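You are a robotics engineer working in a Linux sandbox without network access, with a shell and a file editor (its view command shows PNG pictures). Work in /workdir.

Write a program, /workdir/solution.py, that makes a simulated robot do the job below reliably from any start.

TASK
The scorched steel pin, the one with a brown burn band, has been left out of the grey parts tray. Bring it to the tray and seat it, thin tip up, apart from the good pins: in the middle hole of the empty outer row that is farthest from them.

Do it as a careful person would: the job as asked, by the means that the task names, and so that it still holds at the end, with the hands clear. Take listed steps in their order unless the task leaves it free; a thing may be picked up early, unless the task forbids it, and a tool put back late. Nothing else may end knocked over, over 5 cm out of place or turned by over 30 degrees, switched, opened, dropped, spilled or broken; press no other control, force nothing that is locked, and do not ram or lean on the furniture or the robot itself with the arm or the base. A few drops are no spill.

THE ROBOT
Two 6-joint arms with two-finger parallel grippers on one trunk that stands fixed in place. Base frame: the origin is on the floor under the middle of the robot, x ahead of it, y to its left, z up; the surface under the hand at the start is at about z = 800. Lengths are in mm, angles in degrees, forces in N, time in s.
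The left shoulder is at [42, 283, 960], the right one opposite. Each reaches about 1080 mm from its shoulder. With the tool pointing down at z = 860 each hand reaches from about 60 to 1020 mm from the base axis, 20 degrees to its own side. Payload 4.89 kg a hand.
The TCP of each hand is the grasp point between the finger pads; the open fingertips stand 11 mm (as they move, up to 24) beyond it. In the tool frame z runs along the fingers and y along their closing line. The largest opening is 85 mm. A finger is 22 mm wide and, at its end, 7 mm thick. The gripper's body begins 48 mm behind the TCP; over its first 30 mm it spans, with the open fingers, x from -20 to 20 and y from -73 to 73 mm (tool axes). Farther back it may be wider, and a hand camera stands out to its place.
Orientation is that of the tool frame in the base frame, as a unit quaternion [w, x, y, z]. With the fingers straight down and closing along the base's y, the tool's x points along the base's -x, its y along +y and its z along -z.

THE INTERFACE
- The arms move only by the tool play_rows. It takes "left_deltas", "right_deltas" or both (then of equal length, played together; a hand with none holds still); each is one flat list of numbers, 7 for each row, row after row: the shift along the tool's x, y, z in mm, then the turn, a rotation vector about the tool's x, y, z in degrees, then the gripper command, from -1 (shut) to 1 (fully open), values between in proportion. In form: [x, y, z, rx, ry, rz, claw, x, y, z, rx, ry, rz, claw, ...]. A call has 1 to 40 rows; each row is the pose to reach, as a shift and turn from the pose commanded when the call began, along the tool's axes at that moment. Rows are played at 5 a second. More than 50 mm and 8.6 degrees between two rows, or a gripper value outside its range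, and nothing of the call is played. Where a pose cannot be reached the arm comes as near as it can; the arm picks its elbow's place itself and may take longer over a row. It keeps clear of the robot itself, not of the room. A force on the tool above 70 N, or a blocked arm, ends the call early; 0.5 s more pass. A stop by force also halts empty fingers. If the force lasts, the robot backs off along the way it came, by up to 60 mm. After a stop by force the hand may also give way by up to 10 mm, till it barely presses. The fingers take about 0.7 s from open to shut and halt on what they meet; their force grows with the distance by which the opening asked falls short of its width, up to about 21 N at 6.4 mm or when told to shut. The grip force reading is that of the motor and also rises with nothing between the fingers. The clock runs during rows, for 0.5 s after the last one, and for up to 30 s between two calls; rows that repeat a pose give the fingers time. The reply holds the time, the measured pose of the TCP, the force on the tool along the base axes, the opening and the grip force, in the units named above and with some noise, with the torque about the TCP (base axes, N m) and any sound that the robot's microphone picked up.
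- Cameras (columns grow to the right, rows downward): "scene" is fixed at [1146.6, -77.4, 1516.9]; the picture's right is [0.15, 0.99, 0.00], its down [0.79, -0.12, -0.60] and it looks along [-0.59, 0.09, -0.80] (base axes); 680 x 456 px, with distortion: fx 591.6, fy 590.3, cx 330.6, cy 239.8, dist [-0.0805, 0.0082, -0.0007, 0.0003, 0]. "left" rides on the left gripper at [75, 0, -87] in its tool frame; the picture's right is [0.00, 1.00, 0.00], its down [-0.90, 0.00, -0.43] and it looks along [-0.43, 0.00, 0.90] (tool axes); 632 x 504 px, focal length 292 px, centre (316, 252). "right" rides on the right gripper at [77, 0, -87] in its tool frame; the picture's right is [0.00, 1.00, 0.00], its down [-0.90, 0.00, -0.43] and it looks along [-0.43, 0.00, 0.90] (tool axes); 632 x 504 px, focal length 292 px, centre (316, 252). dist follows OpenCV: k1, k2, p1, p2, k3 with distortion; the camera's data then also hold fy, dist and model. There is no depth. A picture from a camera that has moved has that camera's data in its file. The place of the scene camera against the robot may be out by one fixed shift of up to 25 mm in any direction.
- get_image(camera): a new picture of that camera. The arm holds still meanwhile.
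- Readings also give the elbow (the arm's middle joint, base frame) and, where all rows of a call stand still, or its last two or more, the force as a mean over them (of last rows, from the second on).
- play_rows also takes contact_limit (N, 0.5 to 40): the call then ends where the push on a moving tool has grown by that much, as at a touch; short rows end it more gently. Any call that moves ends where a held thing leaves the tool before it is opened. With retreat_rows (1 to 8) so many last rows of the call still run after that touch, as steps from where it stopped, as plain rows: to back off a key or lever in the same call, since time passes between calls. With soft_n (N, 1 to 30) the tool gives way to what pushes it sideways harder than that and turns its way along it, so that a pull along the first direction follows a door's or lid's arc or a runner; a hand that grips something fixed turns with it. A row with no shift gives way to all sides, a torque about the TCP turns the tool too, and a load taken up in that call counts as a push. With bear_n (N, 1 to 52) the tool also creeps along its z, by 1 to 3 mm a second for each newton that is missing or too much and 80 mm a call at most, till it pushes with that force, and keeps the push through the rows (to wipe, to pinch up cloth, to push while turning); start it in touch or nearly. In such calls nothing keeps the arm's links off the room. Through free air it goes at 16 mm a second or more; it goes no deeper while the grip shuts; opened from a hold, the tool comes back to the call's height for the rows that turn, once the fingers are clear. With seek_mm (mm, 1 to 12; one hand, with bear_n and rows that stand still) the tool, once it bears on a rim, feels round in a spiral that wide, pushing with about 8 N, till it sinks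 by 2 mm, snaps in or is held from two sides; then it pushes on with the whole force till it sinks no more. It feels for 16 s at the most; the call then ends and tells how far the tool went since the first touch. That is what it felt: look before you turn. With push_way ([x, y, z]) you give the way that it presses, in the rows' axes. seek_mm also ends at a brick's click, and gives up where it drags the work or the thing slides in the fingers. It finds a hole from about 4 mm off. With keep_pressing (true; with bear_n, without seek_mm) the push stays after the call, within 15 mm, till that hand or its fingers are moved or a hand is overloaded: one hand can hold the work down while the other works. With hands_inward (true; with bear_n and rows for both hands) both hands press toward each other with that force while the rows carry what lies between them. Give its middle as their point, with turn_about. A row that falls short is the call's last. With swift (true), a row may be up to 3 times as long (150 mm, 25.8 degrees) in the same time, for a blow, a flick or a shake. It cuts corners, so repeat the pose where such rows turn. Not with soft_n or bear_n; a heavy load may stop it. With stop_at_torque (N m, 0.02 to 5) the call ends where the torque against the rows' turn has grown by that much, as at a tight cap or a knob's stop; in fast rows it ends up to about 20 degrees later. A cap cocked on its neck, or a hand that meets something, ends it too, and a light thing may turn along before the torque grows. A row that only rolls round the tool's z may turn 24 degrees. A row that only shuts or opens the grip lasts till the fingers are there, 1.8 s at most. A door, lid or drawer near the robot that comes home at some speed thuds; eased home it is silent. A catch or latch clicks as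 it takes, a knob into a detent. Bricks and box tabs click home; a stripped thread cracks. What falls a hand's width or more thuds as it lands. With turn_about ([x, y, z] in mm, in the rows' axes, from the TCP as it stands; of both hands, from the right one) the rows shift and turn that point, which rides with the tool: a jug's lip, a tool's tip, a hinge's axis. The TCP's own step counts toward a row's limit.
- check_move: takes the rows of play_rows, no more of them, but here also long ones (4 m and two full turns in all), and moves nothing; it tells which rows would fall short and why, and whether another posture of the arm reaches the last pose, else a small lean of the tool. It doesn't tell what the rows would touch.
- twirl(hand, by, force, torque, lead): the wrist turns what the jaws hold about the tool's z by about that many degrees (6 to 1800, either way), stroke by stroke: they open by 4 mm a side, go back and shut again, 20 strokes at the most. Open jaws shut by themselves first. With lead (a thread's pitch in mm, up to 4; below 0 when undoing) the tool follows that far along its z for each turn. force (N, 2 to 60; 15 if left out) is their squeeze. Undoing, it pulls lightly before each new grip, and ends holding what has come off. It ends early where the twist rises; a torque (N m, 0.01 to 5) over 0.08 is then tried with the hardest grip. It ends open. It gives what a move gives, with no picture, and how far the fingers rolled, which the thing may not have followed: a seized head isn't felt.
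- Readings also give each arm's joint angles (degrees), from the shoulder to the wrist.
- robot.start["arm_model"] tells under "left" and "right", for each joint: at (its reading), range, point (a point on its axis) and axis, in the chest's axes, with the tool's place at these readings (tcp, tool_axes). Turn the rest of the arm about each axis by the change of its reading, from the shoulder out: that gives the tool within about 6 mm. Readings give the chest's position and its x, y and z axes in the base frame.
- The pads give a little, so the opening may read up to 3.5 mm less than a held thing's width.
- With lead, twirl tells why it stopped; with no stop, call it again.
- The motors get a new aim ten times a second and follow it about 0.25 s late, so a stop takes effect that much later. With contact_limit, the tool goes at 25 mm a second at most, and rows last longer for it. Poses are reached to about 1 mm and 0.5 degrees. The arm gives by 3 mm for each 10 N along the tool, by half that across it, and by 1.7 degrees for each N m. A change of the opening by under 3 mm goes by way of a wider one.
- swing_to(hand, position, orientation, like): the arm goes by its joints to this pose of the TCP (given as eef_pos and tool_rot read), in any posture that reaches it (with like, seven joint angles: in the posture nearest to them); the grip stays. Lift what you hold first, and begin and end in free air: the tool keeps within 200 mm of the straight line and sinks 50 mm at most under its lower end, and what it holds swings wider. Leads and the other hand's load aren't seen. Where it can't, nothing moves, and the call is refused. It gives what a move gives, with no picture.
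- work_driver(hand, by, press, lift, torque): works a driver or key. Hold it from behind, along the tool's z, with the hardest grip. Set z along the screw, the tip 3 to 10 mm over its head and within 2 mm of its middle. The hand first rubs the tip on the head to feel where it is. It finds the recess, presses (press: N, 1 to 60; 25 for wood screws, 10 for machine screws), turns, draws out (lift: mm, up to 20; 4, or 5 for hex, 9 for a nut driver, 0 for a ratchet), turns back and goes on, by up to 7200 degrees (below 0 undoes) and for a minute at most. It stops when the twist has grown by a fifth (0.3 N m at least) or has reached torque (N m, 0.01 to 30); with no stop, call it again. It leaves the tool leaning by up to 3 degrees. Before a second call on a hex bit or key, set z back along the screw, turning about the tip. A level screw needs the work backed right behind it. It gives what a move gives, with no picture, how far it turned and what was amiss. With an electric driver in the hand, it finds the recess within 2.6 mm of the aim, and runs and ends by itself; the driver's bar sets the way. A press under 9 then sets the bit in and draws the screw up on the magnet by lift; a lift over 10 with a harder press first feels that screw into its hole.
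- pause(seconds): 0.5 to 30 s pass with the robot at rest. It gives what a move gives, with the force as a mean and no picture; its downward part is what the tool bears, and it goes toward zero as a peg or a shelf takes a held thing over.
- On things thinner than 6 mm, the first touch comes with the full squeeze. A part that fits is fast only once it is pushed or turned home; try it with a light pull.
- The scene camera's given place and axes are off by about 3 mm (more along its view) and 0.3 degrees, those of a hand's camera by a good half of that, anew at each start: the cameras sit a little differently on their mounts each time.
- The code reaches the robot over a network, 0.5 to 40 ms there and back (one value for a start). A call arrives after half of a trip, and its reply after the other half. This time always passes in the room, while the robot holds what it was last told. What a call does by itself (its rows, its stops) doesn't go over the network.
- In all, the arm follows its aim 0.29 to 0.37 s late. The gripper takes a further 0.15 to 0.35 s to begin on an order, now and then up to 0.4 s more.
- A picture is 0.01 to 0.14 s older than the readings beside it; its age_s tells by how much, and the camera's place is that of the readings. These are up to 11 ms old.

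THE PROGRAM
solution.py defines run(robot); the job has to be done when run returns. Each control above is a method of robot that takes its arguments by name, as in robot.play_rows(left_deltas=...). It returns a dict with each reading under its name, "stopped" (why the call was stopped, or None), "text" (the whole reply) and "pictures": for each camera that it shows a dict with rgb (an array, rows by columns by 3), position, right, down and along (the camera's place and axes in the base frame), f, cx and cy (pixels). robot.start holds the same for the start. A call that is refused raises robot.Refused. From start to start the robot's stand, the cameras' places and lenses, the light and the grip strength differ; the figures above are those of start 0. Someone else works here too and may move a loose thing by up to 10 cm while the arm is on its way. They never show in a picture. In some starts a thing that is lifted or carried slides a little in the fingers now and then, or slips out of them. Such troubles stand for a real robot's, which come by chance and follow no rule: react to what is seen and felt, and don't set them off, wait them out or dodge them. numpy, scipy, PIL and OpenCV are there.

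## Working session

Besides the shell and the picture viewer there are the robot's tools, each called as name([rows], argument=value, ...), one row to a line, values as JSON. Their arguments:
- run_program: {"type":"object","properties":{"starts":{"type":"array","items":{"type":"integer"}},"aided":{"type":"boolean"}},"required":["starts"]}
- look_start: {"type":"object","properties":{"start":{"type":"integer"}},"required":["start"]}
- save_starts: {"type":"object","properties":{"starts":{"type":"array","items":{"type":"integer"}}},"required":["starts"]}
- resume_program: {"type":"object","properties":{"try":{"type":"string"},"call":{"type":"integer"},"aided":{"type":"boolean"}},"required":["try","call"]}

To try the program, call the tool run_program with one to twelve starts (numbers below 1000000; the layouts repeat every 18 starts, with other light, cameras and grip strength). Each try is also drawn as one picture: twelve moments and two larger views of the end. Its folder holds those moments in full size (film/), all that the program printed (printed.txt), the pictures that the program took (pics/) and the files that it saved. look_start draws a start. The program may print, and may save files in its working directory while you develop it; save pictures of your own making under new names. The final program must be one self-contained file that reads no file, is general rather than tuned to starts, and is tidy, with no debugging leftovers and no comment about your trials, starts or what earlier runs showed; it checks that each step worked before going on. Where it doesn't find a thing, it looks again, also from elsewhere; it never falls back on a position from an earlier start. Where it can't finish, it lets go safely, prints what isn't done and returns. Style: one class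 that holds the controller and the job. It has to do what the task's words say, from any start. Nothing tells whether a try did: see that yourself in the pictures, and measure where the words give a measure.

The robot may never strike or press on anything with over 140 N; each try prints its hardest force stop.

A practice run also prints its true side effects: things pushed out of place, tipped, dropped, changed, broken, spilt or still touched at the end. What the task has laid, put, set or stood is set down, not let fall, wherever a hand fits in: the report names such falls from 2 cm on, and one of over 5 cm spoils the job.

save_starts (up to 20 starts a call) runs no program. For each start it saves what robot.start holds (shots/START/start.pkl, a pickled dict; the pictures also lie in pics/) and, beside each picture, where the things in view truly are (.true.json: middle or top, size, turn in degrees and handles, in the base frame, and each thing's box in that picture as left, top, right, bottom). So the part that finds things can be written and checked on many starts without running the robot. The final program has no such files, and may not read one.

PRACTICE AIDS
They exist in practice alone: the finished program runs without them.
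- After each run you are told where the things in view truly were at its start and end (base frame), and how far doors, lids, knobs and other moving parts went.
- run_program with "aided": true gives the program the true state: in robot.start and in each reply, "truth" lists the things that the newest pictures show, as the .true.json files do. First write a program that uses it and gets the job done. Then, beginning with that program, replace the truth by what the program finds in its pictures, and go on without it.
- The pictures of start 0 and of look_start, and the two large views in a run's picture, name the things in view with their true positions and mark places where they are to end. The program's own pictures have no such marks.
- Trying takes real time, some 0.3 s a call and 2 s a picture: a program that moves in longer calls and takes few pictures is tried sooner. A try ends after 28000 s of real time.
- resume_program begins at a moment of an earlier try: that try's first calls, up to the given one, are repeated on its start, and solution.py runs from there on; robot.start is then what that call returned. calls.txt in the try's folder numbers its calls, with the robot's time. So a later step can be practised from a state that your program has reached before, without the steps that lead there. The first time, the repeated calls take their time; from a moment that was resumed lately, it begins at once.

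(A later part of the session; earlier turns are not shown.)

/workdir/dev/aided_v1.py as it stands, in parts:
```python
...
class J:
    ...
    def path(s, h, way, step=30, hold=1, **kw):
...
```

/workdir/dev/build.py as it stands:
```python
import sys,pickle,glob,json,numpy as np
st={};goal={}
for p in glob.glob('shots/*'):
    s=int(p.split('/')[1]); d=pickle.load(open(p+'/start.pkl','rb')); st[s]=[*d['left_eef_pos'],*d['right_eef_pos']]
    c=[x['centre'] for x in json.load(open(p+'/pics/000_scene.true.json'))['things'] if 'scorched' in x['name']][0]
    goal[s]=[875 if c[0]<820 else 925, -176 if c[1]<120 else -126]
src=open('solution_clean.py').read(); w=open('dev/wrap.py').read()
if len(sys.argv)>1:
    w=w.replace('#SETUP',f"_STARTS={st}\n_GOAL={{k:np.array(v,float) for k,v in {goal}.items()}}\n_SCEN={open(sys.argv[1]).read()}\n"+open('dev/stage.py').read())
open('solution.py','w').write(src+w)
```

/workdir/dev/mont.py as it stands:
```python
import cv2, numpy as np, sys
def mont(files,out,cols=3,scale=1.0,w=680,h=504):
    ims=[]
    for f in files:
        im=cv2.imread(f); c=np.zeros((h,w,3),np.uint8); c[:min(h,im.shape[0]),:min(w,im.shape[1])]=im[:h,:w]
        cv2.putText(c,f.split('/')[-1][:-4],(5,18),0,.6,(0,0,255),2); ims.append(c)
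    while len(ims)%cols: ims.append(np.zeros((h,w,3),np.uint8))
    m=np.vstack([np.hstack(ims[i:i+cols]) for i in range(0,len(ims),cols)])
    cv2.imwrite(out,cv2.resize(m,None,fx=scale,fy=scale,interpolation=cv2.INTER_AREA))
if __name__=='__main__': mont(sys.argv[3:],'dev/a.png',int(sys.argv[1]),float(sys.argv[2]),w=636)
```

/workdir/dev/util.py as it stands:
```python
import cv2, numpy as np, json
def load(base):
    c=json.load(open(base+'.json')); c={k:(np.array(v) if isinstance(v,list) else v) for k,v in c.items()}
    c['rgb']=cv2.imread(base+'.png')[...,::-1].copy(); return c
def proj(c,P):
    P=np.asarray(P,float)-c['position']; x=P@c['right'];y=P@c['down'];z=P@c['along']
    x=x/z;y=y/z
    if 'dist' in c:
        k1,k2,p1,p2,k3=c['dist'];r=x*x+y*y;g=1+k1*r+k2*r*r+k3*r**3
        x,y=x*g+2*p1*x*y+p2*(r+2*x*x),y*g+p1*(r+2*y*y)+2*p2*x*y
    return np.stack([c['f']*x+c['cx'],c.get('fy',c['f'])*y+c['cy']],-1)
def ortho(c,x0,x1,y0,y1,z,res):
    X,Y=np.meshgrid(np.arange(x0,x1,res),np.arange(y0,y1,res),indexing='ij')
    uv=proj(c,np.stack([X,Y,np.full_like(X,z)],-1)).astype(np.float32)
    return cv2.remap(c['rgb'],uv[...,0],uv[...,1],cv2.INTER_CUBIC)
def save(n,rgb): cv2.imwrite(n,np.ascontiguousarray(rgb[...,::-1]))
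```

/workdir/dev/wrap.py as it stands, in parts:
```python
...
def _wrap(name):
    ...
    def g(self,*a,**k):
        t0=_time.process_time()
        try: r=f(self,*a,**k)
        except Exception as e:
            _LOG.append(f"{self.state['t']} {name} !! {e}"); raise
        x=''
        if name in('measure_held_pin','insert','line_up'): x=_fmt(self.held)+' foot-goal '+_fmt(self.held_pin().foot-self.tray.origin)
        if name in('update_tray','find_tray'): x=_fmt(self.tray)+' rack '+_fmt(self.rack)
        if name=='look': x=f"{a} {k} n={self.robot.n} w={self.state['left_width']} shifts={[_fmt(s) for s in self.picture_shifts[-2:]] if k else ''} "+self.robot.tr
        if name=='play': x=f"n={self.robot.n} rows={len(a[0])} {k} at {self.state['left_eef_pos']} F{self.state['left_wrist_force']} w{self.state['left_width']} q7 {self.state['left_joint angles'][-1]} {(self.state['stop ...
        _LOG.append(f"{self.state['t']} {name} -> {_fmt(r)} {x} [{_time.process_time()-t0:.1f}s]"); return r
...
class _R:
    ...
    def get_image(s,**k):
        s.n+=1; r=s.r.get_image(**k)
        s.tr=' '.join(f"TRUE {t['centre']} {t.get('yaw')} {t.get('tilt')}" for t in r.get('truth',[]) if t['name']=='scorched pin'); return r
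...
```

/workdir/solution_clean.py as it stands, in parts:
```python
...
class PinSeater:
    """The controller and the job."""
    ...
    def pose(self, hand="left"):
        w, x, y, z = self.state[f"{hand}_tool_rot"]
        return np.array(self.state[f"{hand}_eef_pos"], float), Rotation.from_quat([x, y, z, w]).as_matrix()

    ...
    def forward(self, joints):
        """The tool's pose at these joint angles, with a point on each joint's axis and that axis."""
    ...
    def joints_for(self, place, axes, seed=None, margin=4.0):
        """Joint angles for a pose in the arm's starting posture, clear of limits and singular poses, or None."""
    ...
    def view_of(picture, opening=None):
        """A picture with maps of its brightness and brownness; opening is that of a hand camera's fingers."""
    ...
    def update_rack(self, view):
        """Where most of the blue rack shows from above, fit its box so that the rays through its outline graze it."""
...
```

run_program(starts=[400,401,402,403,404,405,406,407,408,409,410,411])

```text
start 400: the program ran to its end; ended at 89 s after 40 calls; force stops 0; side effects: none; picture: runs/018_start400/film.png
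truly, at the start (base frame, mm): scorched pin middle [847.0, 100.0, 806.0], turned -90.0 degrees; tray front row centre hole top [925.0, -176.0, 823.0], turned -89.0 degrees; pin rack middle [815.0, 220.0, 812.0], turned -90.0 degrees
truly, at the end (base frame, mm): scorched pin middle [925.0, -176.0, 855.0], turned -25.0 degrees; tray front row centre hole top [925.0, -176.0, 823.0], turned -89.0 degrees; parts tray middle [1052.0, -169.0, 820.0], turned -89.0 degrees; steel pin middle [1115.0, -112.0, 855.0], turned 78.0 degrees; steel pin middle [1115.0, -132.0, 855.0], turned 115.0 degrees; pin rack middle [815.0, 220.0, 812.0], turned -90.0 degrees; steel pin middle [1115.0, -91.0, 855.0], turned 41.0 degrees; steel pin middle [1116.0, -152.0, 855.0], turned 152.0 degrees; steel pin middle [1114.0, -71.0, 855.0], turned 4.0 degrees; steel pin middle [1116.0, -173.0, 855.0], turned -171.0 degrees; steel pin middle [1117.0, -193.0, 855.0], turned -134.0 degrees; steel pin middle [1147.0, -111.0, 855.0], turned 68.0 degrees; steel pin middle [1147.0, -131.0, 855.0], turned 105.0 degrees; steel pin middle [1147.0, -91.0, 855.0], turned 31.0 degrees; steel pin middle [1148.0, -152.0, 855.0], turned 142.0 degrees; steel pin middle [1146.0, -71.0, 855.0], turned -6.0 degrees
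Setback: the pin slipped out of the fingers
The scorched pin is seated, tip up, in the middle of the outer row.

start 401: the program ran to its end; ended at 56 s after 26 calls; force stops 0; side effects: none; picture: runs/018_start401/film.png
truly, at the start (base frame, mm): scorched pin middle [848.0, 150.0, 806.0], turned -90.0 degrees; tray front row centre hole top [925.0, -126.0, 823.0], turned -89.0 degrees; pin rack middle [815.0, 270.0, 812.0], turned -90.0 degrees
truly, at the end (base frame, mm): scorched pin middle [926.0, -126.0, 855.0], turned 27.0 degrees; tray front row centre hole top [925.0, -126.0, 823.0], turned -89.0 degrees; parts tray middle [1052.0, -119.0, 820.0], turned -89.0 degrees; pin rack middle [815.0, 270.0, 812.0], turned -90.0 degrees; steel pin middle [1115.0, -62.0, 855.0], turned 78.0 degrees; steel pin middle [1115.0, -42.0, 855.0], turned 41.0 degrees; steel pin middle [1115.0, -82.0, 855.0], turned 115.0 degrees; steel pin middle [1114.0, -21.0, 855.0], turned 4.0 degrees; steel pin middle [1116.0, -103.0, 855.0], turned 152.0 degrees; steel pin middle [1116.0, -123.0, 855.0], turned -171.0 degrees; steel pin middle [1117.0, -143.0, 855.0], turned -134.0 degrees; steel pin middle [1147.0, -61.0, 855.0], turned 68.0 degrees; steel pin middle [1147.0, -82.0, 855.0], turned 105.0 degrees; steel pin middle [1148.0, -102.0, 855.0], turned 142.0 degrees; steel pin middle [1146.0, 0.0, 855.0], turned -43.0 degrees; steel pin middle [1148.0, -122.0, 855.0], turned 179.0 degrees
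truly, parts that move: trigger lock turns from 0 (shut) to 30 (open) degrees: -0 at the start, -0 to -0 on the way, -0 at the end; wash gun trigger turns from 0 (shut) to 14 (open) degrees: -0 at the start, -0 to -0 on the way, -0 at the end
The scorched pin is seated, tip up, in the middle of the outer row.

start 402: the program ran to its end; ended at 54 s after 26 calls; force stops 0; side effects: none; picture: runs/018_start402/film.png
truly, at the start (base frame, mm): scorched pin middle [797.0, 150.0, 806.0], turned -90.0 degrees; tray front row centre hole top [875.0, -126.0, 823.0], turned -89.0 degrees; pin rack middle [765.0, 270.0, 812.0], turned -90.0 degrees
truly, at the end (base frame, mm): scorched pin middle [875.0, -126.0, 855.0], turned 27.0 degrees; tray front row centre hole top [875.0, -126.0, 823.0], turned -89.0 degrees; parts tray middle [1003.0, -118.0, 820.0], turned -89.0 degrees; steel pin middle [1065.0, -62.0, 855.0], turned 78.0 degrees; steel pin middle [1065.0, -82.0, 855.0], turned 115.0 degrees; steel pin middle [1065.0, -41.0, 855.0], turned 41.0 degrees; steel pin middle [1066.0, -102.0, 855.0], turned 152.0 degrees; steel pin middle [1064.0, -21.0, 855.0], turned 4.0 degrees; steel pin middle [1066.0, -123.0, 855.0], turned -171.0 degrees; steel pin middle [1067.0, -143.0, 855.0], turned -134.0 degrees; steel pin middle [1097.0, -61.0, 855.0], turned 68.0 degrees; steel pin middle [1097.0, -81.0, 855.0], turned 105.0 degrees; steel pin middle [1098.0, -102.0, 855.0], turned 142.0 degrees; steel pin middle [1098.0, -122.0, 855.0], turned 179.0 degrees; steel pin middle [1098.0, -142.0, 855.0], turned -144.0 degrees; pin rack middle [765.0, 270.0, 812.0], turned -90.0 degrees
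The scorched pin is seated, tip up, in the middle of the outer row.

start 403: the program ran to its end; ended at 147 s after 74 calls; force stops 0; side effects: none; picture: runs/018_start403/film.png
truly, at the start (base frame, mm): scorched pin middle [847.0, 100.0, 806.0], turned -90.0 degrees; tray front row centre hole top [925.0, -176.0, 823.0], turned -89.0 degrees; pin rack middle [815.0, 220.0, 812.0], turned -90.0 degrees; sponge middle [470.0, -640.0, 816.0]
truly, at the end (base frame, mm): scorched pin middle [925.0, -176.0, 855.0], turned -120.0 degrees; tray front row centre hole top [925.0, -176.0, 823.0], turned -89.0 degrees; parts tray middle [1052.0, -169.0, 820.0], turned -89.0 degrees; pin rack middle [815.0, 220.0, 812.0], turned -90.0 degrees; steel pin middle [1115.0, -112.0, 855.0], turned 78.0 degrees; steel pin middle [1115.0, -132.0, 855.0], turned 115.0 degrees; steel pin middle [1115.0, -91.0, 855.0], turned 41.0 degrees; steel pin middle [1116.0, -152.0, 855.0], turned 152.0 degrees; steel pin middle [1114.0, -71.0, 855.0], turned 4.0 degrees; steel pin middle [1116.0, -173.0, 855.0], turned -171.0 degrees; steel pin middle [1117.0, -193.0, 855.0], turned -134.0 degrees; steel pin middle [1147.0, -111.0, 855.0], turned 68.0 degrees; steel pin middle [1147.0, -131.0, 855.0], turned 105.0 degrees; steel pin middle [1147.0, -91.0, 855.0], turned 31.0 degrees; steel pin middle [1148.0, -152.0, 855.0], turned 142.0 degrees; steel pin middle [1146.0, -71.0, 855.0], turned -6.0 degrees
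Setback: the pin slipped out of the fingers
Setback: the pin slipped out of the fingers
Setback: the pin slipped out of the fingers
The scorched pin is seated, tip up, in the middle of the outer row.

start 404: the program ran to its end; ended at 214 s after 108 calls; force stops 0; side effects: none; picture: runs/018_start404/film.png
truly, at the start (base frame, mm): scorched pin middle [848.0, 150.0, 806.0], turned -90.0 degrees; tray front row centre hole top [925.0, -126.0, 823.0], turned -89.0 degrees; pin rack middle [815.0, 270.0, 812.0], turned -90.0 degrees; sponge middle [470.0, -590.0, 816.0]
truly, at the end (base frame, mm): scorched pin middle [926.0, -127.0, 855.0], turned -144.0 degrees; tray front row centre hole top [925.0, -126.0, 823.0], turned -89.0 degrees; parts tray middle [1052.0, -119.0, 820.0], turned -89.0 degrees; pin rack middle [815.0, 270.0, 812.0], turned -90.0 degrees; steel pin middle [1115.0, -62.0, 855.0], turned 78.0 degrees; steel pin middle [1115.0, -82.0, 855.0], turned 115.0 degrees; steel pin middle [1115.0, -42.0, 855.0], turned 41.0 degrees; steel pin middle [1116.0, -103.0, 855.0], turned 152.0 degrees; steel pin middle [1114.0, -21.0, 855.0], turned 4.0 degrees; steel pin middle [1116.0, -123.0, 855.0], turned -171.0 degrees; steel pin middle [1117.0, -143.0, 855.0], turned -134.0 degrees; sponge middle [470.0, -590.0, 816.0]; steel pin middle [1147.0, -61.0, 855.0], turned 68.0 degrees; steel pin middle [1147.0, -82.0, 855.0], turned 105.0 degrees; steel pin middle [1148.0, -102.0, 855.0], turned 142.0 degrees; steel pin middle [1148.0, -122.0, 855.0], turned 179.0 degrees
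truly, parts that move: trigger lock turns from 0 (shut) to 30 (open) degrees: -0 at the start, -0 to -0 on the way, -0 at the end; wash gun trigger turns from 0 (shut) to 14 (open) degrees: -0 at the start, -0 to -0 on the way, -0 at the end
Setback: the pin slipped out of the fingers
Setback: the pin slipped out of the fingers
Setback: the pin has slid too far in the fingers
Setback: the pin slipped out of the fingers
Setback: the pin slipped out of the fingers
The scorched pin is seated, tip up, in the middle of the outer row.

start 405: the program ran to its end; ended at 81 s after 40 calls; force stops 0; side effects: none; picture: runs/018_start405/film.png
truly, at the start (base frame, mm): scorched pin middle [798.0, 150.0, 806.0], turned -90.0 degrees; tray front row centre hole top [875.0, -126.0, 823.0], turned -89.0 degrees; pin rack middle [765.0, 270.0, 812.0], turned -90.0 degrees
truly, at the end (base frame, mm): scorched pin middle [876.0, -126.0, 855.0], turned -137.0 degrees; tray front row centre hole top [875.0, -126.0, 823.0], turned -89.0 degrees; parts tray middle [1002.0, -119.0, 820.0], turned -89.0 degrees; steel pin middle [1065.0, -62.0, 855.0], turned 78.0 degrees; steel pin middle [1065.0, -82.0, 855.0], turned 115.0 degrees; steel pin middle [1065.0, -42.0, 855.0], turned 41.0 degrees; steel pin middle [1066.0, -103.0, 855.0], turned 152.0 degrees; steel pin middle [1064.0, -21.0, 855.0], turned 4.0 degrees; steel pin middle [1066.0, -123.0, 855.0], turned -171.0 degrees; steel pin middle [1067.0, -143.0, 855.0], turned -134.0 degrees; steel pin middle [1097.0, -61.0, 855.0], turned 68.0 degrees; steel pin middle [1097.0, -82.0, 855.0], turned 105.0 degrees; steel pin middle [1097.0, -41.0, 855.0], turned 31.0 degrees; steel pin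 middle [1098.0, -102.0, 855.0], turned 142.0 degrees; steel pin middle [1096.0, -21.0, 855.0], turned -6.0 degrees; steel pin middle [1098.0, -122.0, 855.0], turned 179.0 degrees
Setback: the pin doesn't show between the fingers
The scorched pin is seated, tip up, in the middle of the outer row.

start 406: the program ran to its end; ended at 62 s after 31 calls; force stops 0; side effects: none; picture: runs/018_start406/film.png
truly, at the start (base frame, mm): scorched pin middle [848.0, 100.0, 806.0], turned -90.0 degrees; tray front row centre hole top [925.0, -176.0, 823.0], turned -89.0 degrees; pin rack middle [815.0, 220.0, 812.0], turned -90.0 degrees
truly, at the end (base frame, mm): scorched pin middle [926.0, -176.0, 855.0], turned 27.0 degrees; tray front row centre hole top [925.0, -176.0, 823.0], turned -89.0 degrees; parts tray middle [1052.0, -169.0, 820.0], turned -89.0 degrees; pin rack middle [815.0, 220.0, 812.0], turned -90.0 degrees; steel pin middle [1115.0, -112.0, 855.0], turned 78.0 degrees; steel pin middle [1115.0, -132.0, 855.0], turned 115.0 degrees; steel pin middle [1115.0, -92.0, 855.0], turned 41.0 degrees; steel pin middle [1116.0, -153.0, 855.0], turned 152.0 degrees; steel pin middle [1114.0, -71.0, 855.0], turned 4.0 degrees; steel pin middle [1116.0, -173.0, 855.0], turned -171.0 degrees; steel pin middle [1116.0, -193.0, 855.0], turned -134.0 degrees; steel pin middle [1147.0, -111.0, 855.0], turned 68.0 degrees; steel pin middle [1147.0, -132.0, 855.0], turned 105.0 degrees; steel pin middle [1147.0, -91.0, 855.0], turned 31.0 degrees; steel pin middle [1148.0, -152.0, 855.0], turned 142.0 degrees; steel pin middle [1146.0, -71.0, 855.0], turned -6.0 degrees
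The scorched pin is seated, tip up, in the middle of the outer row.

start 407: the program ran to its end; ended at 71 s after 34 calls; force stops 0; side effects: none; picture: runs/018_start407/film.png
truly, at the start (base frame, mm): scorched pin middle [848.0, 150.0, 806.0], turned -90.0 degrees; tray front row centre hole top [925.0, -126.0, 823.0], turned -89.0 degrees; pin rack middle [815.0, 270.0, 812.0], turned -90.0 degrees
truly, at the end (base frame, mm): scorched pin middle [925.0, -127.0, 855.0], turned 174.0 degrees; tray front row centre hole top [925.0, -126.0, 823.0], turned -89.0 degrees; parts tray middle [1052.0, -119.0, 820.0], turned -89.0 degrees; steel pin middle [1115.0, -62.0, 855.0], turned 78.0 degrees; steel pin middle [1115.0, -82.0, 855.0], turned 115.0 degrees; pin rack middle [815.0, 270.0, 812.0], turned -90.0 degrees; steel pin middle [1115.0, -42.0, 855.0], turned 41.0 degrees; steel pin middle [1116.0, -103.0, 855.0], turned 152.0 degrees; steel pin middle [1114.0, -21.0, 855.0], turned 4.0 degrees; steel pin middle [1116.0, -123.0, 855.0], turned -171.0 degrees; steel pin middle [1117.0, -143.0, 855.0], turned -134.0 degrees; sponge middle [470.0, -590.0, 816.0]; steel pin middle [1147.0, -61.0, 855.0], turned 68.0 degrees; steel pin middle [1147.0, -82.0, 855.0], turned 105.0 degrees; steel pin middle [1147.0, -41.0, 855.0], turned 31.0 degrees; steel pin middle [1148.0, -102.0, 855.0], turned 142.0 degrees
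Setback: the pin is no longer where it was seen
The scorched pin is seated, tip up, in the middle of the outer row.

start 408: the program ran to its end; ended at 142 s after 67 calls; force stops 0; side effects: none; picture: runs/018_start408/film.png
truly, at the start (base frame, mm): scorched pin middle [798.0, 150.0, 806.0], turned -90.0 degrees; tray front row centre hole top [875.0, -126.0, 823.0], turned -89.0 degrees; pin rack middle [765.0, 270.0, 812.0], turned -90.0 degrees; sponge middle [420.0, -590.0, 816.0]
truly, at the end (base frame, mm): scorched pin middle [876.0, -126.0, 855.0], turned 37.0 degrees; tray front row centre hole top [875.0, -126.0, 823.0], turned -89.0 degrees; parts tray middle [1002.0, -119.0, 820.0], turned -89.0 degrees; steel pin middle [1065.0, -62.0, 855.0], turned 78.0 degrees; steel pin middle [1065.0, -82.0, 855.0], turned 115.0 degrees; steel pin middle [1065.0, -42.0, 855.0], turned 41.0 degrees; steel pin middle [1066.0, -103.0, 855.0], turned 152.0 degrees; steel pin middle [1064.0, -21.0, 855.0], turned 4.0 degrees; steel pin middle [1066.0, -123.0, 855.0], turned -171.0 degrees; steel pin middle [1067.0, -143.0, 855.0], turned -134.0 degrees; steel pin middle [1097.0, -61.0, 855.0], turned 68.0 degrees; steel pin middle [1097.0, -82.0, 855.0], turned 105.0 degrees; steel pin middle [1098.0, -102.0, 855.0], turned 142.0 degrees; steel pin middle [1098.0, -122.0, 855.0], turned 179.0 degrees; pin rack middle [780.0, 266.0, 812.0], turned -91.0 degrees; steel pin middle [1098.0, -143.0, 855.0], turned -144.0 degrees
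Setback: the pin didn't go into the hole
Setback: the arm fell short of its aim
The scorched pin is seated, tip up, in the middle of the outer row.

start 409: the program ran to its end; ended at 197 s after 97 calls; force stops 0; side effects: none; picture: runs/018_start409/film.png
truly, at the start (base frame, mm): scorched pin middle [848.0, 100.0, 806.0], turned -90.0 degrees; tray front row centre hole top [925.0, -176.0, 823.0], turned -89.0 degrees; pin rack middle [815.0, 220.0, 812.0], turned -90.0 degrees; sponge middle [470.0, -640.0, 816.0]; spray bottle trigger middle [487.0, -746.0, 1025.0], turned to -0.0 degrees (shut 0.0, open 20.0)
truly, at the end (base frame, mm): scorched pin middle [926.0, -176.0, 855.0], turned -168.0 degrees; tray front row centre hole top [925.0, -176.0, 823.0], turned -89.0 degrees; parts tray middle [1052.0, -169.0, 820.0], turned -89.0 degrees; steel pin middle [1115.0, -112.0, 855.0], turned 78.0 degrees; steel pin middle [1115.0, -132.0, 855.0], turned 115.0 degrees; steel pin middle [1115.0, -92.0, 855.0], turned 41.0 degrees; steel pin middle [1116.0, -153.0, 855.0], turned 152.0 degrees; pin rack middle [815.0, 220.0, 812.0], turned -90.0 degrees; steel pin middle [1114.0, -71.0, 855.0], turned 4.0 degrees; steel pin middle [1116.0, -173.0, 855.0], turned -171.0 degrees; steel pin middle [1116.0, -193.0, 855.0], turned -134.0 degrees; steel pin middle [1147.0, -111.0, 855.0], turned 68.0 degrees; steel pin middle [1147.0, -132.0, 855.0], turned 105.0 degrees; steel pin middle [1147.0, -91.0, 855.0], turned 31.0 degrees; steel pin middle [1148.0, -152.0, 855.0], turned 142.0 degrees; steel pin middle [1146.0, -71.0, 855.0], turned -6.0 degrees
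truly, parts that move: spray bottle trigger turns from 0 (shut) to 20 (open) degrees: -0 at the start, -0 to -0 on the way, -0 at the end
Setback: the pin slipped out of the fingers
Setback: the pin slipped out of the fingers
Setback: the pin slipped out of the fingers
The scorched pin is seated, tip up, in the middle of the outer row.

start 410: the program ran to its end; ended at 82 s after 44 calls; force stops 0; side effects: none; picture: runs/018_start410/film.png
truly, at the start (base frame, mm): scorched pin middle [848.0, 150.0, 806.0], turned -90.0 degrees; tray front row centre hole top [925.0, -126.0, 823.0], turned -89.0 degrees
truly, at the end (base frame, mm): scorched pin middle [925.0, -127.0, 855.0], turned 62.0 degrees; tray front row centre hole top [925.0, -126.0, 823.0], turned -89.0 degrees; parts tray middle [1052.0, -119.0, 820.0], turned -89.0 degrees; pin rack middle [815.0, 270.0, 812.0], turned -90.0 degrees; steel pin middle [1115.0, -62.0, 855.0], turned 78.0 degrees; steel pin middle [1115.0, -82.0, 855.0], turned 115.0 degrees; steel pin middle [1115.0, -42.0, 855.0], turned 41.0 degrees; steel pin middle [1116.0, -103.0, 855.0], turned 152.0 degrees; steel pin middle [1114.0, -21.0, 855.0], turned 4.0 degrees; steel pin middle [1116.0, -123.0, 855.0], turned -171.0 degrees; steel pin middle [1117.0, -143.0, 855.0], turned -134.0 degrees; steel pin middle [1147.0, -61.0, 855.0], turned 68.0 degrees; steel pin middle [1147.0, -82.0, 855.0], turned 105.0 degrees; steel pin middle [1147.0, -41.0, 855.0], turned 31.0 degrees; steel pin middle [1148.0, -102.0, 855.0], turned 142.0 degrees; steel pin middle [1146.0, -21.0, 855.0], turned -6.0 degrees
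Setback: the pin doesn't show between the fingers
The scorched pin is seated, tip up, in the middle of the outer row.

start 411: the program ran to its end; ended at 265 s after 126 calls; force stops 0; side effects: none; picture: runs/018_start411/film.png
truly, at the start (base frame, mm): scorched pin middle [848.0, 150.0, 806.0], turned -90.0 degrees; tray front row centre hole top [925.0, -126.0, 823.0], turned -89.0 degrees; pin rack middle [815.0, 270.0, 812.0], turned -90.0 degrees; wash gun middle [1024.0, -349.0, 1263.0], turned -91.0 degrees
truly, at the end (base frame, mm): scorched pin middle [926.0, -126.0, 855.0], turned 60.0 degrees; tray front row centre hole top [925.0, -126.0, 823.0], turned -89.0 degrees; parts tray middle [1052.0, -119.0, 820.0], turned -89.0 degrees; steel pin middle [1115.0, -62.0, 855.0], turned 78.0 degrees; steel pin middle [1115.0, -82.0, 855.0], turned 115.0 degrees; pin rack middle [815.0, 270.0, 812.0], turned -90.0 degrees; steel pin middle [1115.0, -42.0, 855.0], turned 41.0 degrees; steel pin middle [1116.0, -103.0, 855.0], turned 152.0 degrees; steel pin middle [1114.0, -21.0, 855.0], turned 4.0 degrees; steel pin middle [1116.0, -123.0, 855.0], turned -171.0 degrees; steel pin middle [1117.0, -143.0, 855.0], turned -134.0 degrees; steel pin middle [1147.0, -61.0, 855.0], turned 68.0 degrees; steel pin middle [1147.0, -82.0, 855.0], turned 105.0 degrees; steel pin middle [1147.0, -41.0, 855.0], turned 31.0 degrees; steel pin middle [1148.0, -102.0, 855.0], turned 142.0 degrees; steel pin middle [1146.0, -21.0, 855.0], turned -6.0 degrees
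Setback: the pin slipped out of the fingers
Setback: the pin slipped out of the fingers
Setback: the pin slipped out of the fingers
Setback: the pin slipped out of the fingers
Setback: the pin slipped out of the fingers
The scorched pin is seated, tip up, in the middle of the outer row.
```

```bash
cd /workdir && ls runs/018_start408 runs/018_start408/pics | tr '\n' ' '; echo; cut -c1-260 runs/018_start408/calls.txt
```

```text
runs/018_start408: calls.txt film film.png pics printed.txt solution.py  runs/018_start408/pics: 000_left.json 000_left.png 000_right.json 000_right.png 000_scene.json 000_scene.png 005_left.json 005_left.png 007_left.json 007_left.png 010_left.json 010_left.png 017_left.json 017_left.png 024_left.json 024_left.png 026_left.json 026_left.png 031_left.json 031_left.png 035_left.json 035_left.png 039_left.json 039_left.png 041_left.json 041_left.png 046_left.json 046_left.png 051_left.json 051_left.png 063_left.json 063_left.png 066_left.json 066_left.png 070_left.json 070_left.png 075_left.json 075_left.png 077_left.json 077_left.png 083_left.json 083_left.png 
1 1.6 s play_rows
2 2.9 s play_rows
3 7.2 s play_rows
4 7.3 s get_image
5 11.9 s play_rows
6 12.0 s get_image
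7 16.8 s play_rows
8 16.8 s get_image
9 19.6 s play_rows
10 20.7 s play_rows
11 23.1 s play_rows
12 25.7 s play_rows
13 26.7 s play_rows
14 26.7 s get_image
15 28.2 s play_rows
16 30.4 s play_rows
17 32.1 s play_rows
18 38.0 s play_rows
19 38.0 s get_image
20 41.9 s play_rows
21 41.9 s get_image
22 44.4 s play_rows
23 45.4 s play_rows
24 46.5 s play_rows
25 46.5 s get_image
26 53.8 s play_rows
27 54.9 s play_rows
28 54.9 s get_image
29 61.6 s play_rows
30 62.9 s play_rows
31 62.9 s get_image
32 65.2 s play_rows
33 65.2 s get_image
34 70.8 s play_rows
35 73.2 s play_rows
36 74.5 s play_rows
37 74.5 s get_image
38 76.6 s play_rows
39 77.7 s play_rows
40 78.7 s play_rows
41 78.7 s get_image
42 84.3 s play_rows
43 86.0 s play_rows
44 87.2 s play_rows
45 88.9 s play_rows
46 92.4 s play_rows
47 94.4 s play_rows
48 96.3 s play_rows
49 102.2 s play_rows
50 102.2 s get_image
51 110.0 s play_rows
52 110.0 s get_image
53 113.3 s play_rows
54 115.9 s play_rows
55 115.9 s get_image
56 118.6 s play_rows
57 120.4 s play_rows
58 123.2 s play_rows
59 123.2 s get_image
60 127.0 s play_rows
61 127.0 s get_image
62 134.0 s play_rows
63 136.2 s play_rows
64 138.1 s play_rows
65 139.4 s play_rows
66 139.4 s get_image
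67 141.8 s play_rows
```

View /workdir/runs/018_start408/film.png

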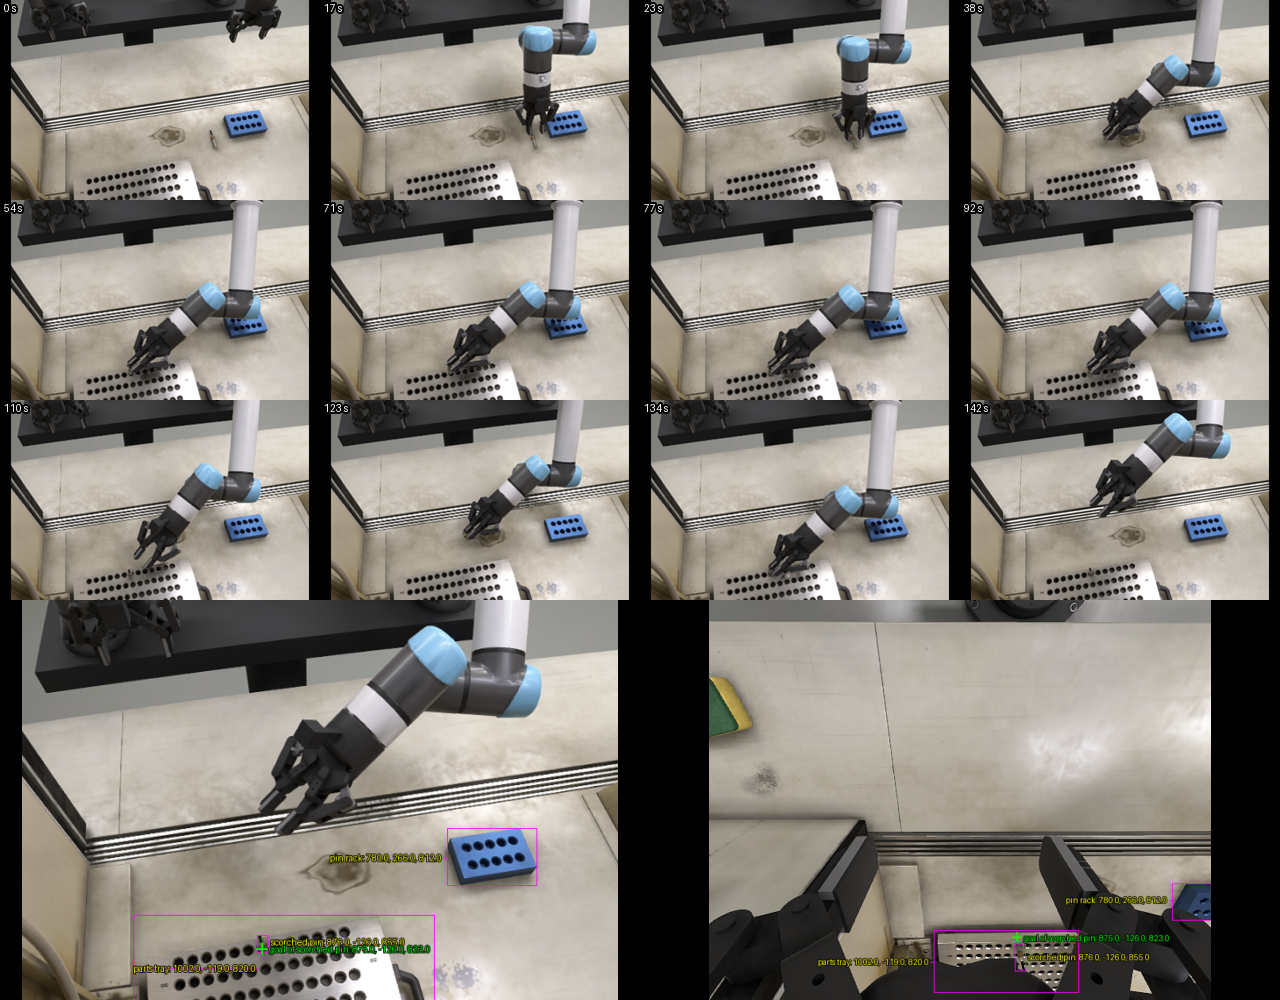

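save_starts(starts=[408])

```text
shots/408: start.pkl, pics/000_scene.true.json, pics/000_right.true.json, pics/000_left.true.json
```

```bash
cd /workdir && cp solution.py dev/final_v18.py && sed -i "s/ q7 {self.state\['left_joint angles'\]\[-1\]}/ q7 {self.state['left_joint angles'][-1]} J{self.state['left_joint angles']}/" dev/wrap.py && python3 dev/build.py && ls runs/018_start408/film
```

```text
00_0s.png
01_17s.png
02_23s.png
03_38s.png
04_54s.png
05_71s.png
06_77s.png
07_92s.png
08_110s.png
09_123s.png
10_134s.png
11_142s.png
```

run_program(starts=[408], aided=true)

```text
start 408: the program ran to its end; ended at 56 s after 28 calls; force stops 0; side effects: none; picture: runs/020_start408/film.png
truly, at the start (base frame, mm): scorched pin middle [798.0, 150.0, 806.0], turned -90.0 degrees; tray front row centre hole top [875.0, -126.0, 823.0], turned -89.0 degrees; pin rack middle [765.0, 270.0, 812.0], turned -90.0 degrees; sponge middle [420.0, -590.0, 816.0]
truly, at the end (base frame, mm): scorched pin middle [876.0, -126.0, 855.0], turned 27.0 degrees; tray front row centre hole top [875.0, -126.0, 823.0], turned -89.0 degrees; parts tray middle [1002.0, -119.0, 820.0], turned -89.0 degrees; steel pin middle [1065.0, -62.0, 855.0], turned 78.0 degrees; steel pin middle [1065.0, -82.0, 855.0], turned 115.0 degrees; steel pin middle [1065.0, -42.0, 855.0], turned 41.0 degrees; steel pin middle [1066.0, -103.0, 855.0], turned 152.0 degrees; steel pin middle [1066.0, -123.0, 855.0], turned -171.0 degrees; steel pin middle [1067.0, -143.0, 855.0], turned -134.0 degrees; steel pin middle [1097.0, -61.0, 855.0], turned 68.0 degrees; steel pin middle [1097.0, -82.0, 855.0], turned 105.0 degrees; steel pin middle [1098.0, -102.0, 855.0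], turned 142.0 degrees; steel pin middle [1098.0, -122.0, 855.0], turned 179.0 degrees; steel pin middle [1098.0, -143.0, 855.0], turned -144.0 degrees; pin rack middle [765.0, 270.0, 812.0], turned -90.0 degrees; steel pin middle [1099.0, -163.0, 855.0], turned -107.0 degrees
The scorched pin is seated, tip up, in the middle of the outer row.
```

```bash
cd /workdir && sed -e 's/ \[[0-9.]*s\]$//' runs/020_start408/log.txt | grep -E "measure_held|rows=2[0-9]|rows=1[0-9]|update_tray -> True|find_tray" | cut -c1-230 | tail -14; cat > dev/t_408.py <<'E'
import sys,json,pickle,glob,numpy as np
sys.path[:0]=['dev','.']
import solution_clean as S
from solution_clean import *
from types import SimpleNamespace as NS
from util import load
D=pickle.load(open('shots/408/start.pkl','rb')); P=S.PinSeater(NS(start=D,Refused=KeyError))
print('chest',D['chest position'],D['chest axes'],'rack',P.rack)
c0=D['pictures']['left']; p0,a0=P.pose(); C0=np.array([c0['right'],c0['down'],c0['along']]).T
for run in('018','020'):
  for f in sorted(glob.glob(f'runs/{run}_start408/pics/*_left.png'))[1:]:
    c=load(f); C=np.array([c['right'],c['down'],c['along']]).T; a=C@C0.T@a0; p=np.array(c['position'])-a@P.camera_place
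    j=P.joints_for(p,a,margin=0); pts=P.forward(j)[2]
    P.update_rack(P.view_of(c,30.))
    print(run,f[-12:-9],p.round(0),'z',a[:,2].round(2),'y',a[:,1].round(2),'wrist1',pts[3].round(0),pts[4].round(0),'rack',P.rack and P.rack.middle.round(0))
E
python3 dev/t_408.py; python3 dev/mont.py 3 0.66 runs/018_start408/pics/0{24,26,31,35,39,41,46,51,63}_left.png
```

```text
7.1 play -> False n=3 rows=18 {} at [862.4, -92.6, 990.2] F[0.7, 0.2, 0.0] w85.2 q7 9.5 J[25.8, 55.8, 0.0, 41.2, 126.3, 95.4, 9.5] 
7.1 find_tray -> None {origin=[875.7,-127.2,835.3] yaw=1.15 first_filled_row=6} rack {middle=[760.1,269.5,0.0] yaw=90.28 half=[62.0,37.0] top=825.00}
11.7 play -> False n=5 rows=12 {} at [815.4, 151.2, 918.4] F[-0.5, 0.9, 0.4] w85.2 q7 10.0 J[10.2, 43.9, 0.0, 63.3, 112.4, 90.7, 10.0] 
16.4 play -> False n=7 rows=11 {} at [785.5, 150.5, 868.4] F[-0.5, 0.0, 0.3] w32.1 q7 10.5 J[12.4, 39.1, 0.0, 92.5, 161.1, 96.1, 10.5] 
24.1 play -> True n=11 rows=18 {'contact_limit': 3} at [789.2, 149.6, 825.8] F[0.4, -0.5, 0.5] w32.1 q7 11.5 J[12.5, 43.6, 0.0, 92.4, 165.2, 96.6, 11.5] stopped in row 11 (left hand): the force on the tool changed by as muc
38.2 play -> False n=19 rows=25 {} at [759.6, -50.0, 859.0] F[-0.9, -0.1, -0.7] w11.9 q7 148.5 J[13.3, 53.8, 0.0, 87.3, 188.7, 47.8, 148.5] 
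38.2 update_tray -> True {origin=[874.7,-126.9,834.1] yaw=0.84 first_filled_row=6} rack {middle=[763.6,267.8,0.0] yaw=90.28 half=[62.0,37.0] top=825.00}
38.2 measure_held_pin -> None {foot=[-29.2,0.8,40.9] axis=[0.86,-0.0,-0.51] width=11.90} foot-goal [-106.8,57.9,-20.9]
41.6 update_tray -> True {origin=[873.9,-126.2,834.1] yaw=0.78 first_filled_row=6} rack {middle=[763.6,267.8,0.0] yaw=90.28 half=[62.0,37.0] top=825.00}
41.6 measure_held_pin -> None {foot=[-30.0,0.9,41.2] axis=[0.87,-0.0,-0.5] width=11.90} foot-goal [0.9,-0.4,13.0]
53.6 update_tray -> True {origin=[874.0,-126.1,834.0] yaw=0.78 first_filled_row=6} rack {middle=[763.6,267.8,0.0] yaw=90.28 half=[62.0,37.0] top=825.00}
chest [0.2, -0.1, 960.2] [[1.0, -0.0002, 0.0], [0.0002, 1.0, 0.0], [0.0, 0.0, 1.0]] rack namespace(middle=array([760.09533419, 269.53656547,   0.        ]), yaw=np.float64(90.27761867554013), half=array([62., 37.]), top=825.0)Traceback (most recent call last):
  File "/workdir/dev/t_408.py", line 12, in <module>
    c=load(f); C=np.array([c['right'],c['down'],c['along']]).T; a=C@C0.T@a0; p=np.array(c['position'])-a@P.camera_place
  File "/workdir/dev/util.py", line 3, in load
    c=json.load(open(base+'.json')); c={k:(np.array(v) if isinstance(v,list) else v) for k,v in c.items()}
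                ~~~~^^^^^^^^^^^^^^
FileNotFoundError: [Errno 2] No such file or directory: 'runs/018_start408/pics/005_left.png.json'
```

View /workdir/dev/a.png

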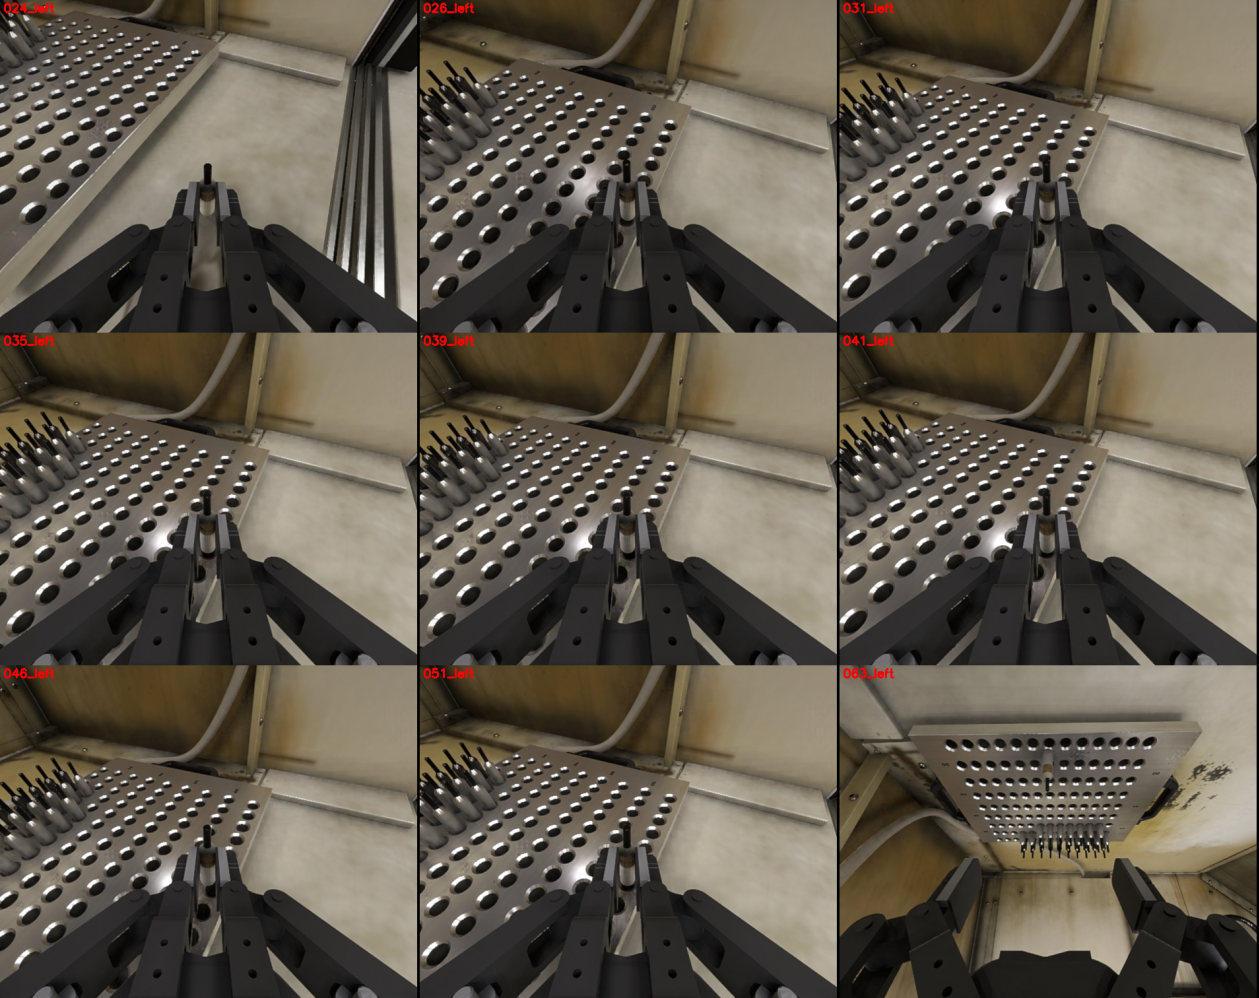

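```bash
cd /workdir && sed -i "s/c=load(f);/c=load(f[:-4]);/" dev/t_408.py && python3 dev/t_408.py; python3 - <<'E'
from PIL import Image
import glob
F=sorted(glob.glob('/workdir/runs/018_start408/film/*.png'))
ims=[Image.open(f) for f in F]; print(ims[0].size)
W,H=ims[0].size; box=(int(W*.55),int(H*.3),W,int(H*.85))
sel=[3,4,5,6,7,8]; c=[ims[i].crop(box) for i in sel]; c=[x.resize((420,int(420*x.size[1]/x.size[0]))) for x in c]
o=Image.new('RGB',(1260,2*c[0].size[1]))
for k,x in enumerate(c): o.paste(x,(420*(k%3),x.size[1]*(k//3)))
o.save('/workdir/dev/a.png')
E
cat > solution.py <<'E'
def run(robot):
    s=robot.start
    print({k:s.get(k) for k in('t','left_eef_pos','left_tool_rot','left_wrist_force','left_joint angles','left_width','stopped')})
    for c in('scene','right','left'):
        r=robot.get_image(camera=c)
        print(c,[(t['name'],t['centre']) for t in r.get('truth',[]) if t['name'] in('pin rack','scorched pin')])
E
```

```text
chest [0.2, -0.1, 960.2] [[1.0, -0.0002, 0.0], [0.0002, 1.0, 0.0], [0.0, 0.0, 1.0]] rack namespace(middle=array([760.09533419, 269.53656547,   0.        ]), yaw=np.float64(90.27761867554013), half=array([62., 37.]), top=825.0)
018 005 [862. -92. 990.] z [ 0.48 -0.13 -0.87] y [ 0.26  0.97 -0.  ] wrist1 [ 722.   92. 1151.] [ 667.  -23. 1151.] rack [760. 270.   0.]
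018 007 [813. 151. 918.] z [ 0.09 -0.   -1.  ] y [-0.  1. -0.] wrist1 [ 716.  294. 1150.] [ 693.  169. 1150.] rack [763. 268.   0.]
018 010 [786. 149. 869.] z [ 0.49 -0.   -0.87] y [0.01 1.   0.  ] wrist1 [ 608.  292. 1030.] [ 581.  168. 1030.] rack [760. 267.   0.]
018 017 [789. 149. 828.] z [ 0.5   0.01 -0.86] y [-0.01  1.    0.  ] wrist1 [610. 291. 988.] [582. 167. 988.] rack [760. 267.   0.]
018 024 [761. -49. 856.] z [ 0.38 -0.78 -0.5 ] y [-0.9  -0.44  0.01] wrist1 [632. 278. 905.] [603. 155. 905.] rack [760. 267.   0.]
018 026 [ 866. -110.  891.] z [ 0.37 -0.77 -0.51] y [-0.9  -0.44  0.  ] wrist1 [746. 218. 941.] [712.  95. 941.] rack [760. 267.   0.]
018 031 [ 865. -104.  885.] z [ 0.4  -0.82 -0.41] y [-0.9  -0.43  0.  ] wrist1 [747. 232. 901.] [714. 110. 901.] rack [760. 267.   0.]
018 035 [ 865. -105.  887.] z [ 0.4  -0.83 -0.4 ] y [-0.9  -0.43 -0.01] wrist1 [746. 232. 900.] [714. 109. 900.] rack [760. 267.   0.]
018 039 [ 866. -105.  885.] z [ 0.41 -0.83 -0.39] y [-0.9  -0.43 -0.03] wrist1 [747. 232. 894.] [715. 109. 894.] rack [760. 267.   0.]
018 041 [ 864. -105.  883.] z [ 0.4  -0.83 -0.38] y [-0.9  -0.43 -0.01] wrist1 [747. 233. 892.] [714. 110. 892.] rack [760. 267.   0.]
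018 046 [ 867. -105.  889.] z [ 0.42 -0.83 -0.36] y [-0.9  -0.44 -0.05] wrist1 [749. 232. 888.] [717. 109. 888.] rack [760. 267.   0.]
018 051 [ 864. -105.  884.] z [ 0.4  -0.83 -0.39] y [-0.9  -0.44 -0.01] wrist1 [746. 232. 895.] [714. 109. 895.] rack [760. 267.   0.]
018 063 [ 836. -127. 1019.] z [ 0.57 -0.   -0.82] y [-0.  1. -0.] wrist1 [ 691.   26. 1167.] [ 624.  -82. 1167.] rack [760. 267.   0.]
018 066 [856. -78. 902.] z [ 0.5  -0.71 -0.5 ] y [-0.82 -0.57 -0.02] wrist1 [712. 231. 944.] [678. 109. 944.] rack [760. 267.   0.]
018 070 [ 873. -110.  875.] z [ 0.49 -0.7  -0.51] y [-0.82 -0.58  0.01] wrist1 [735. 200. 920.] [697.  79. 920.] rack [760. 267.   0.]
018 075 [758. -47. 855.] z [ 0.37 -0.79 -0.49] y [-0.9  -0.43  0.  ] wrist1 [631. 283. 901.] [602. 159. 901.] rack [760. 267.   0.]
018 077 [ 866. -105.  885.] z [ 0.38 -0.78 -0.5 ] y [-0.9  -0.44  0.01] wrist1 [744. 224. 929.] [710. 102. 929.] rack [760. 267.   0.]
018 083 [848. -70. 904.] z [ 0.38 -0.78 -0.5 ] y [-0.9  -0.43 -0.  ] wrist1 [720. 258. 950.] [691. 135. 950.] rack [760. 267.   0.]
020 005 [862. -92. 991.] z [ 0.48 -0.13 -0.87] y [ 0.26  0.97 -0.  ] wrist1 [ 723.   91. 1152.] [ 667.  -23. 1152.] rack [760. 267.   0.]
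020 007 [815. 151. 919.] z [ 0.09 -0.   -1.  ] y [ 0.  1. -0.] wrist1 [ 717.  295. 1150.] [ 695.  170. 1150.] rack [764. 268.   0.]
020 010 [785. 150. 868.] z [ 0.5   0.   -0.87] y [0. 1. 0.] wrist1 [ 606.  293. 1029.] [ 579.  169. 1029.] rack [764. 268.   0.]
020 016 [788. 149. 827.] z [ 0.5   0.01 -0.87] y [-0.01  1.    0.  ] wrist1 [610. 291. 988.] [582. 167. 988.] rack [764. 268.   0.]
020 025 [759. -49. 858.] z [ 0.38 -0.78 -0.5 ] y [-0.9  -0.44  0.  ] wrist1 [631. 279. 905.] [602. 155. 905.] rack [764. 268.   0.]
020 027 [ 865. -107.  893.] z [ 0.38 -0.77 -0.51] y [-0.9  -0.44 -0.  ] wrist1 [744. 221. 941.] [710.  98. 941.] rack [764. 268.   0.]
020 034 [846. -72. 904.] z [ 0.38 -0.78 -0.5 ] y [-0.9  -0.44  0.01] wrist1 [718. 256. 950.] [689. 133. 950.] rack [764. 268.   0.]
(640, 400)
```

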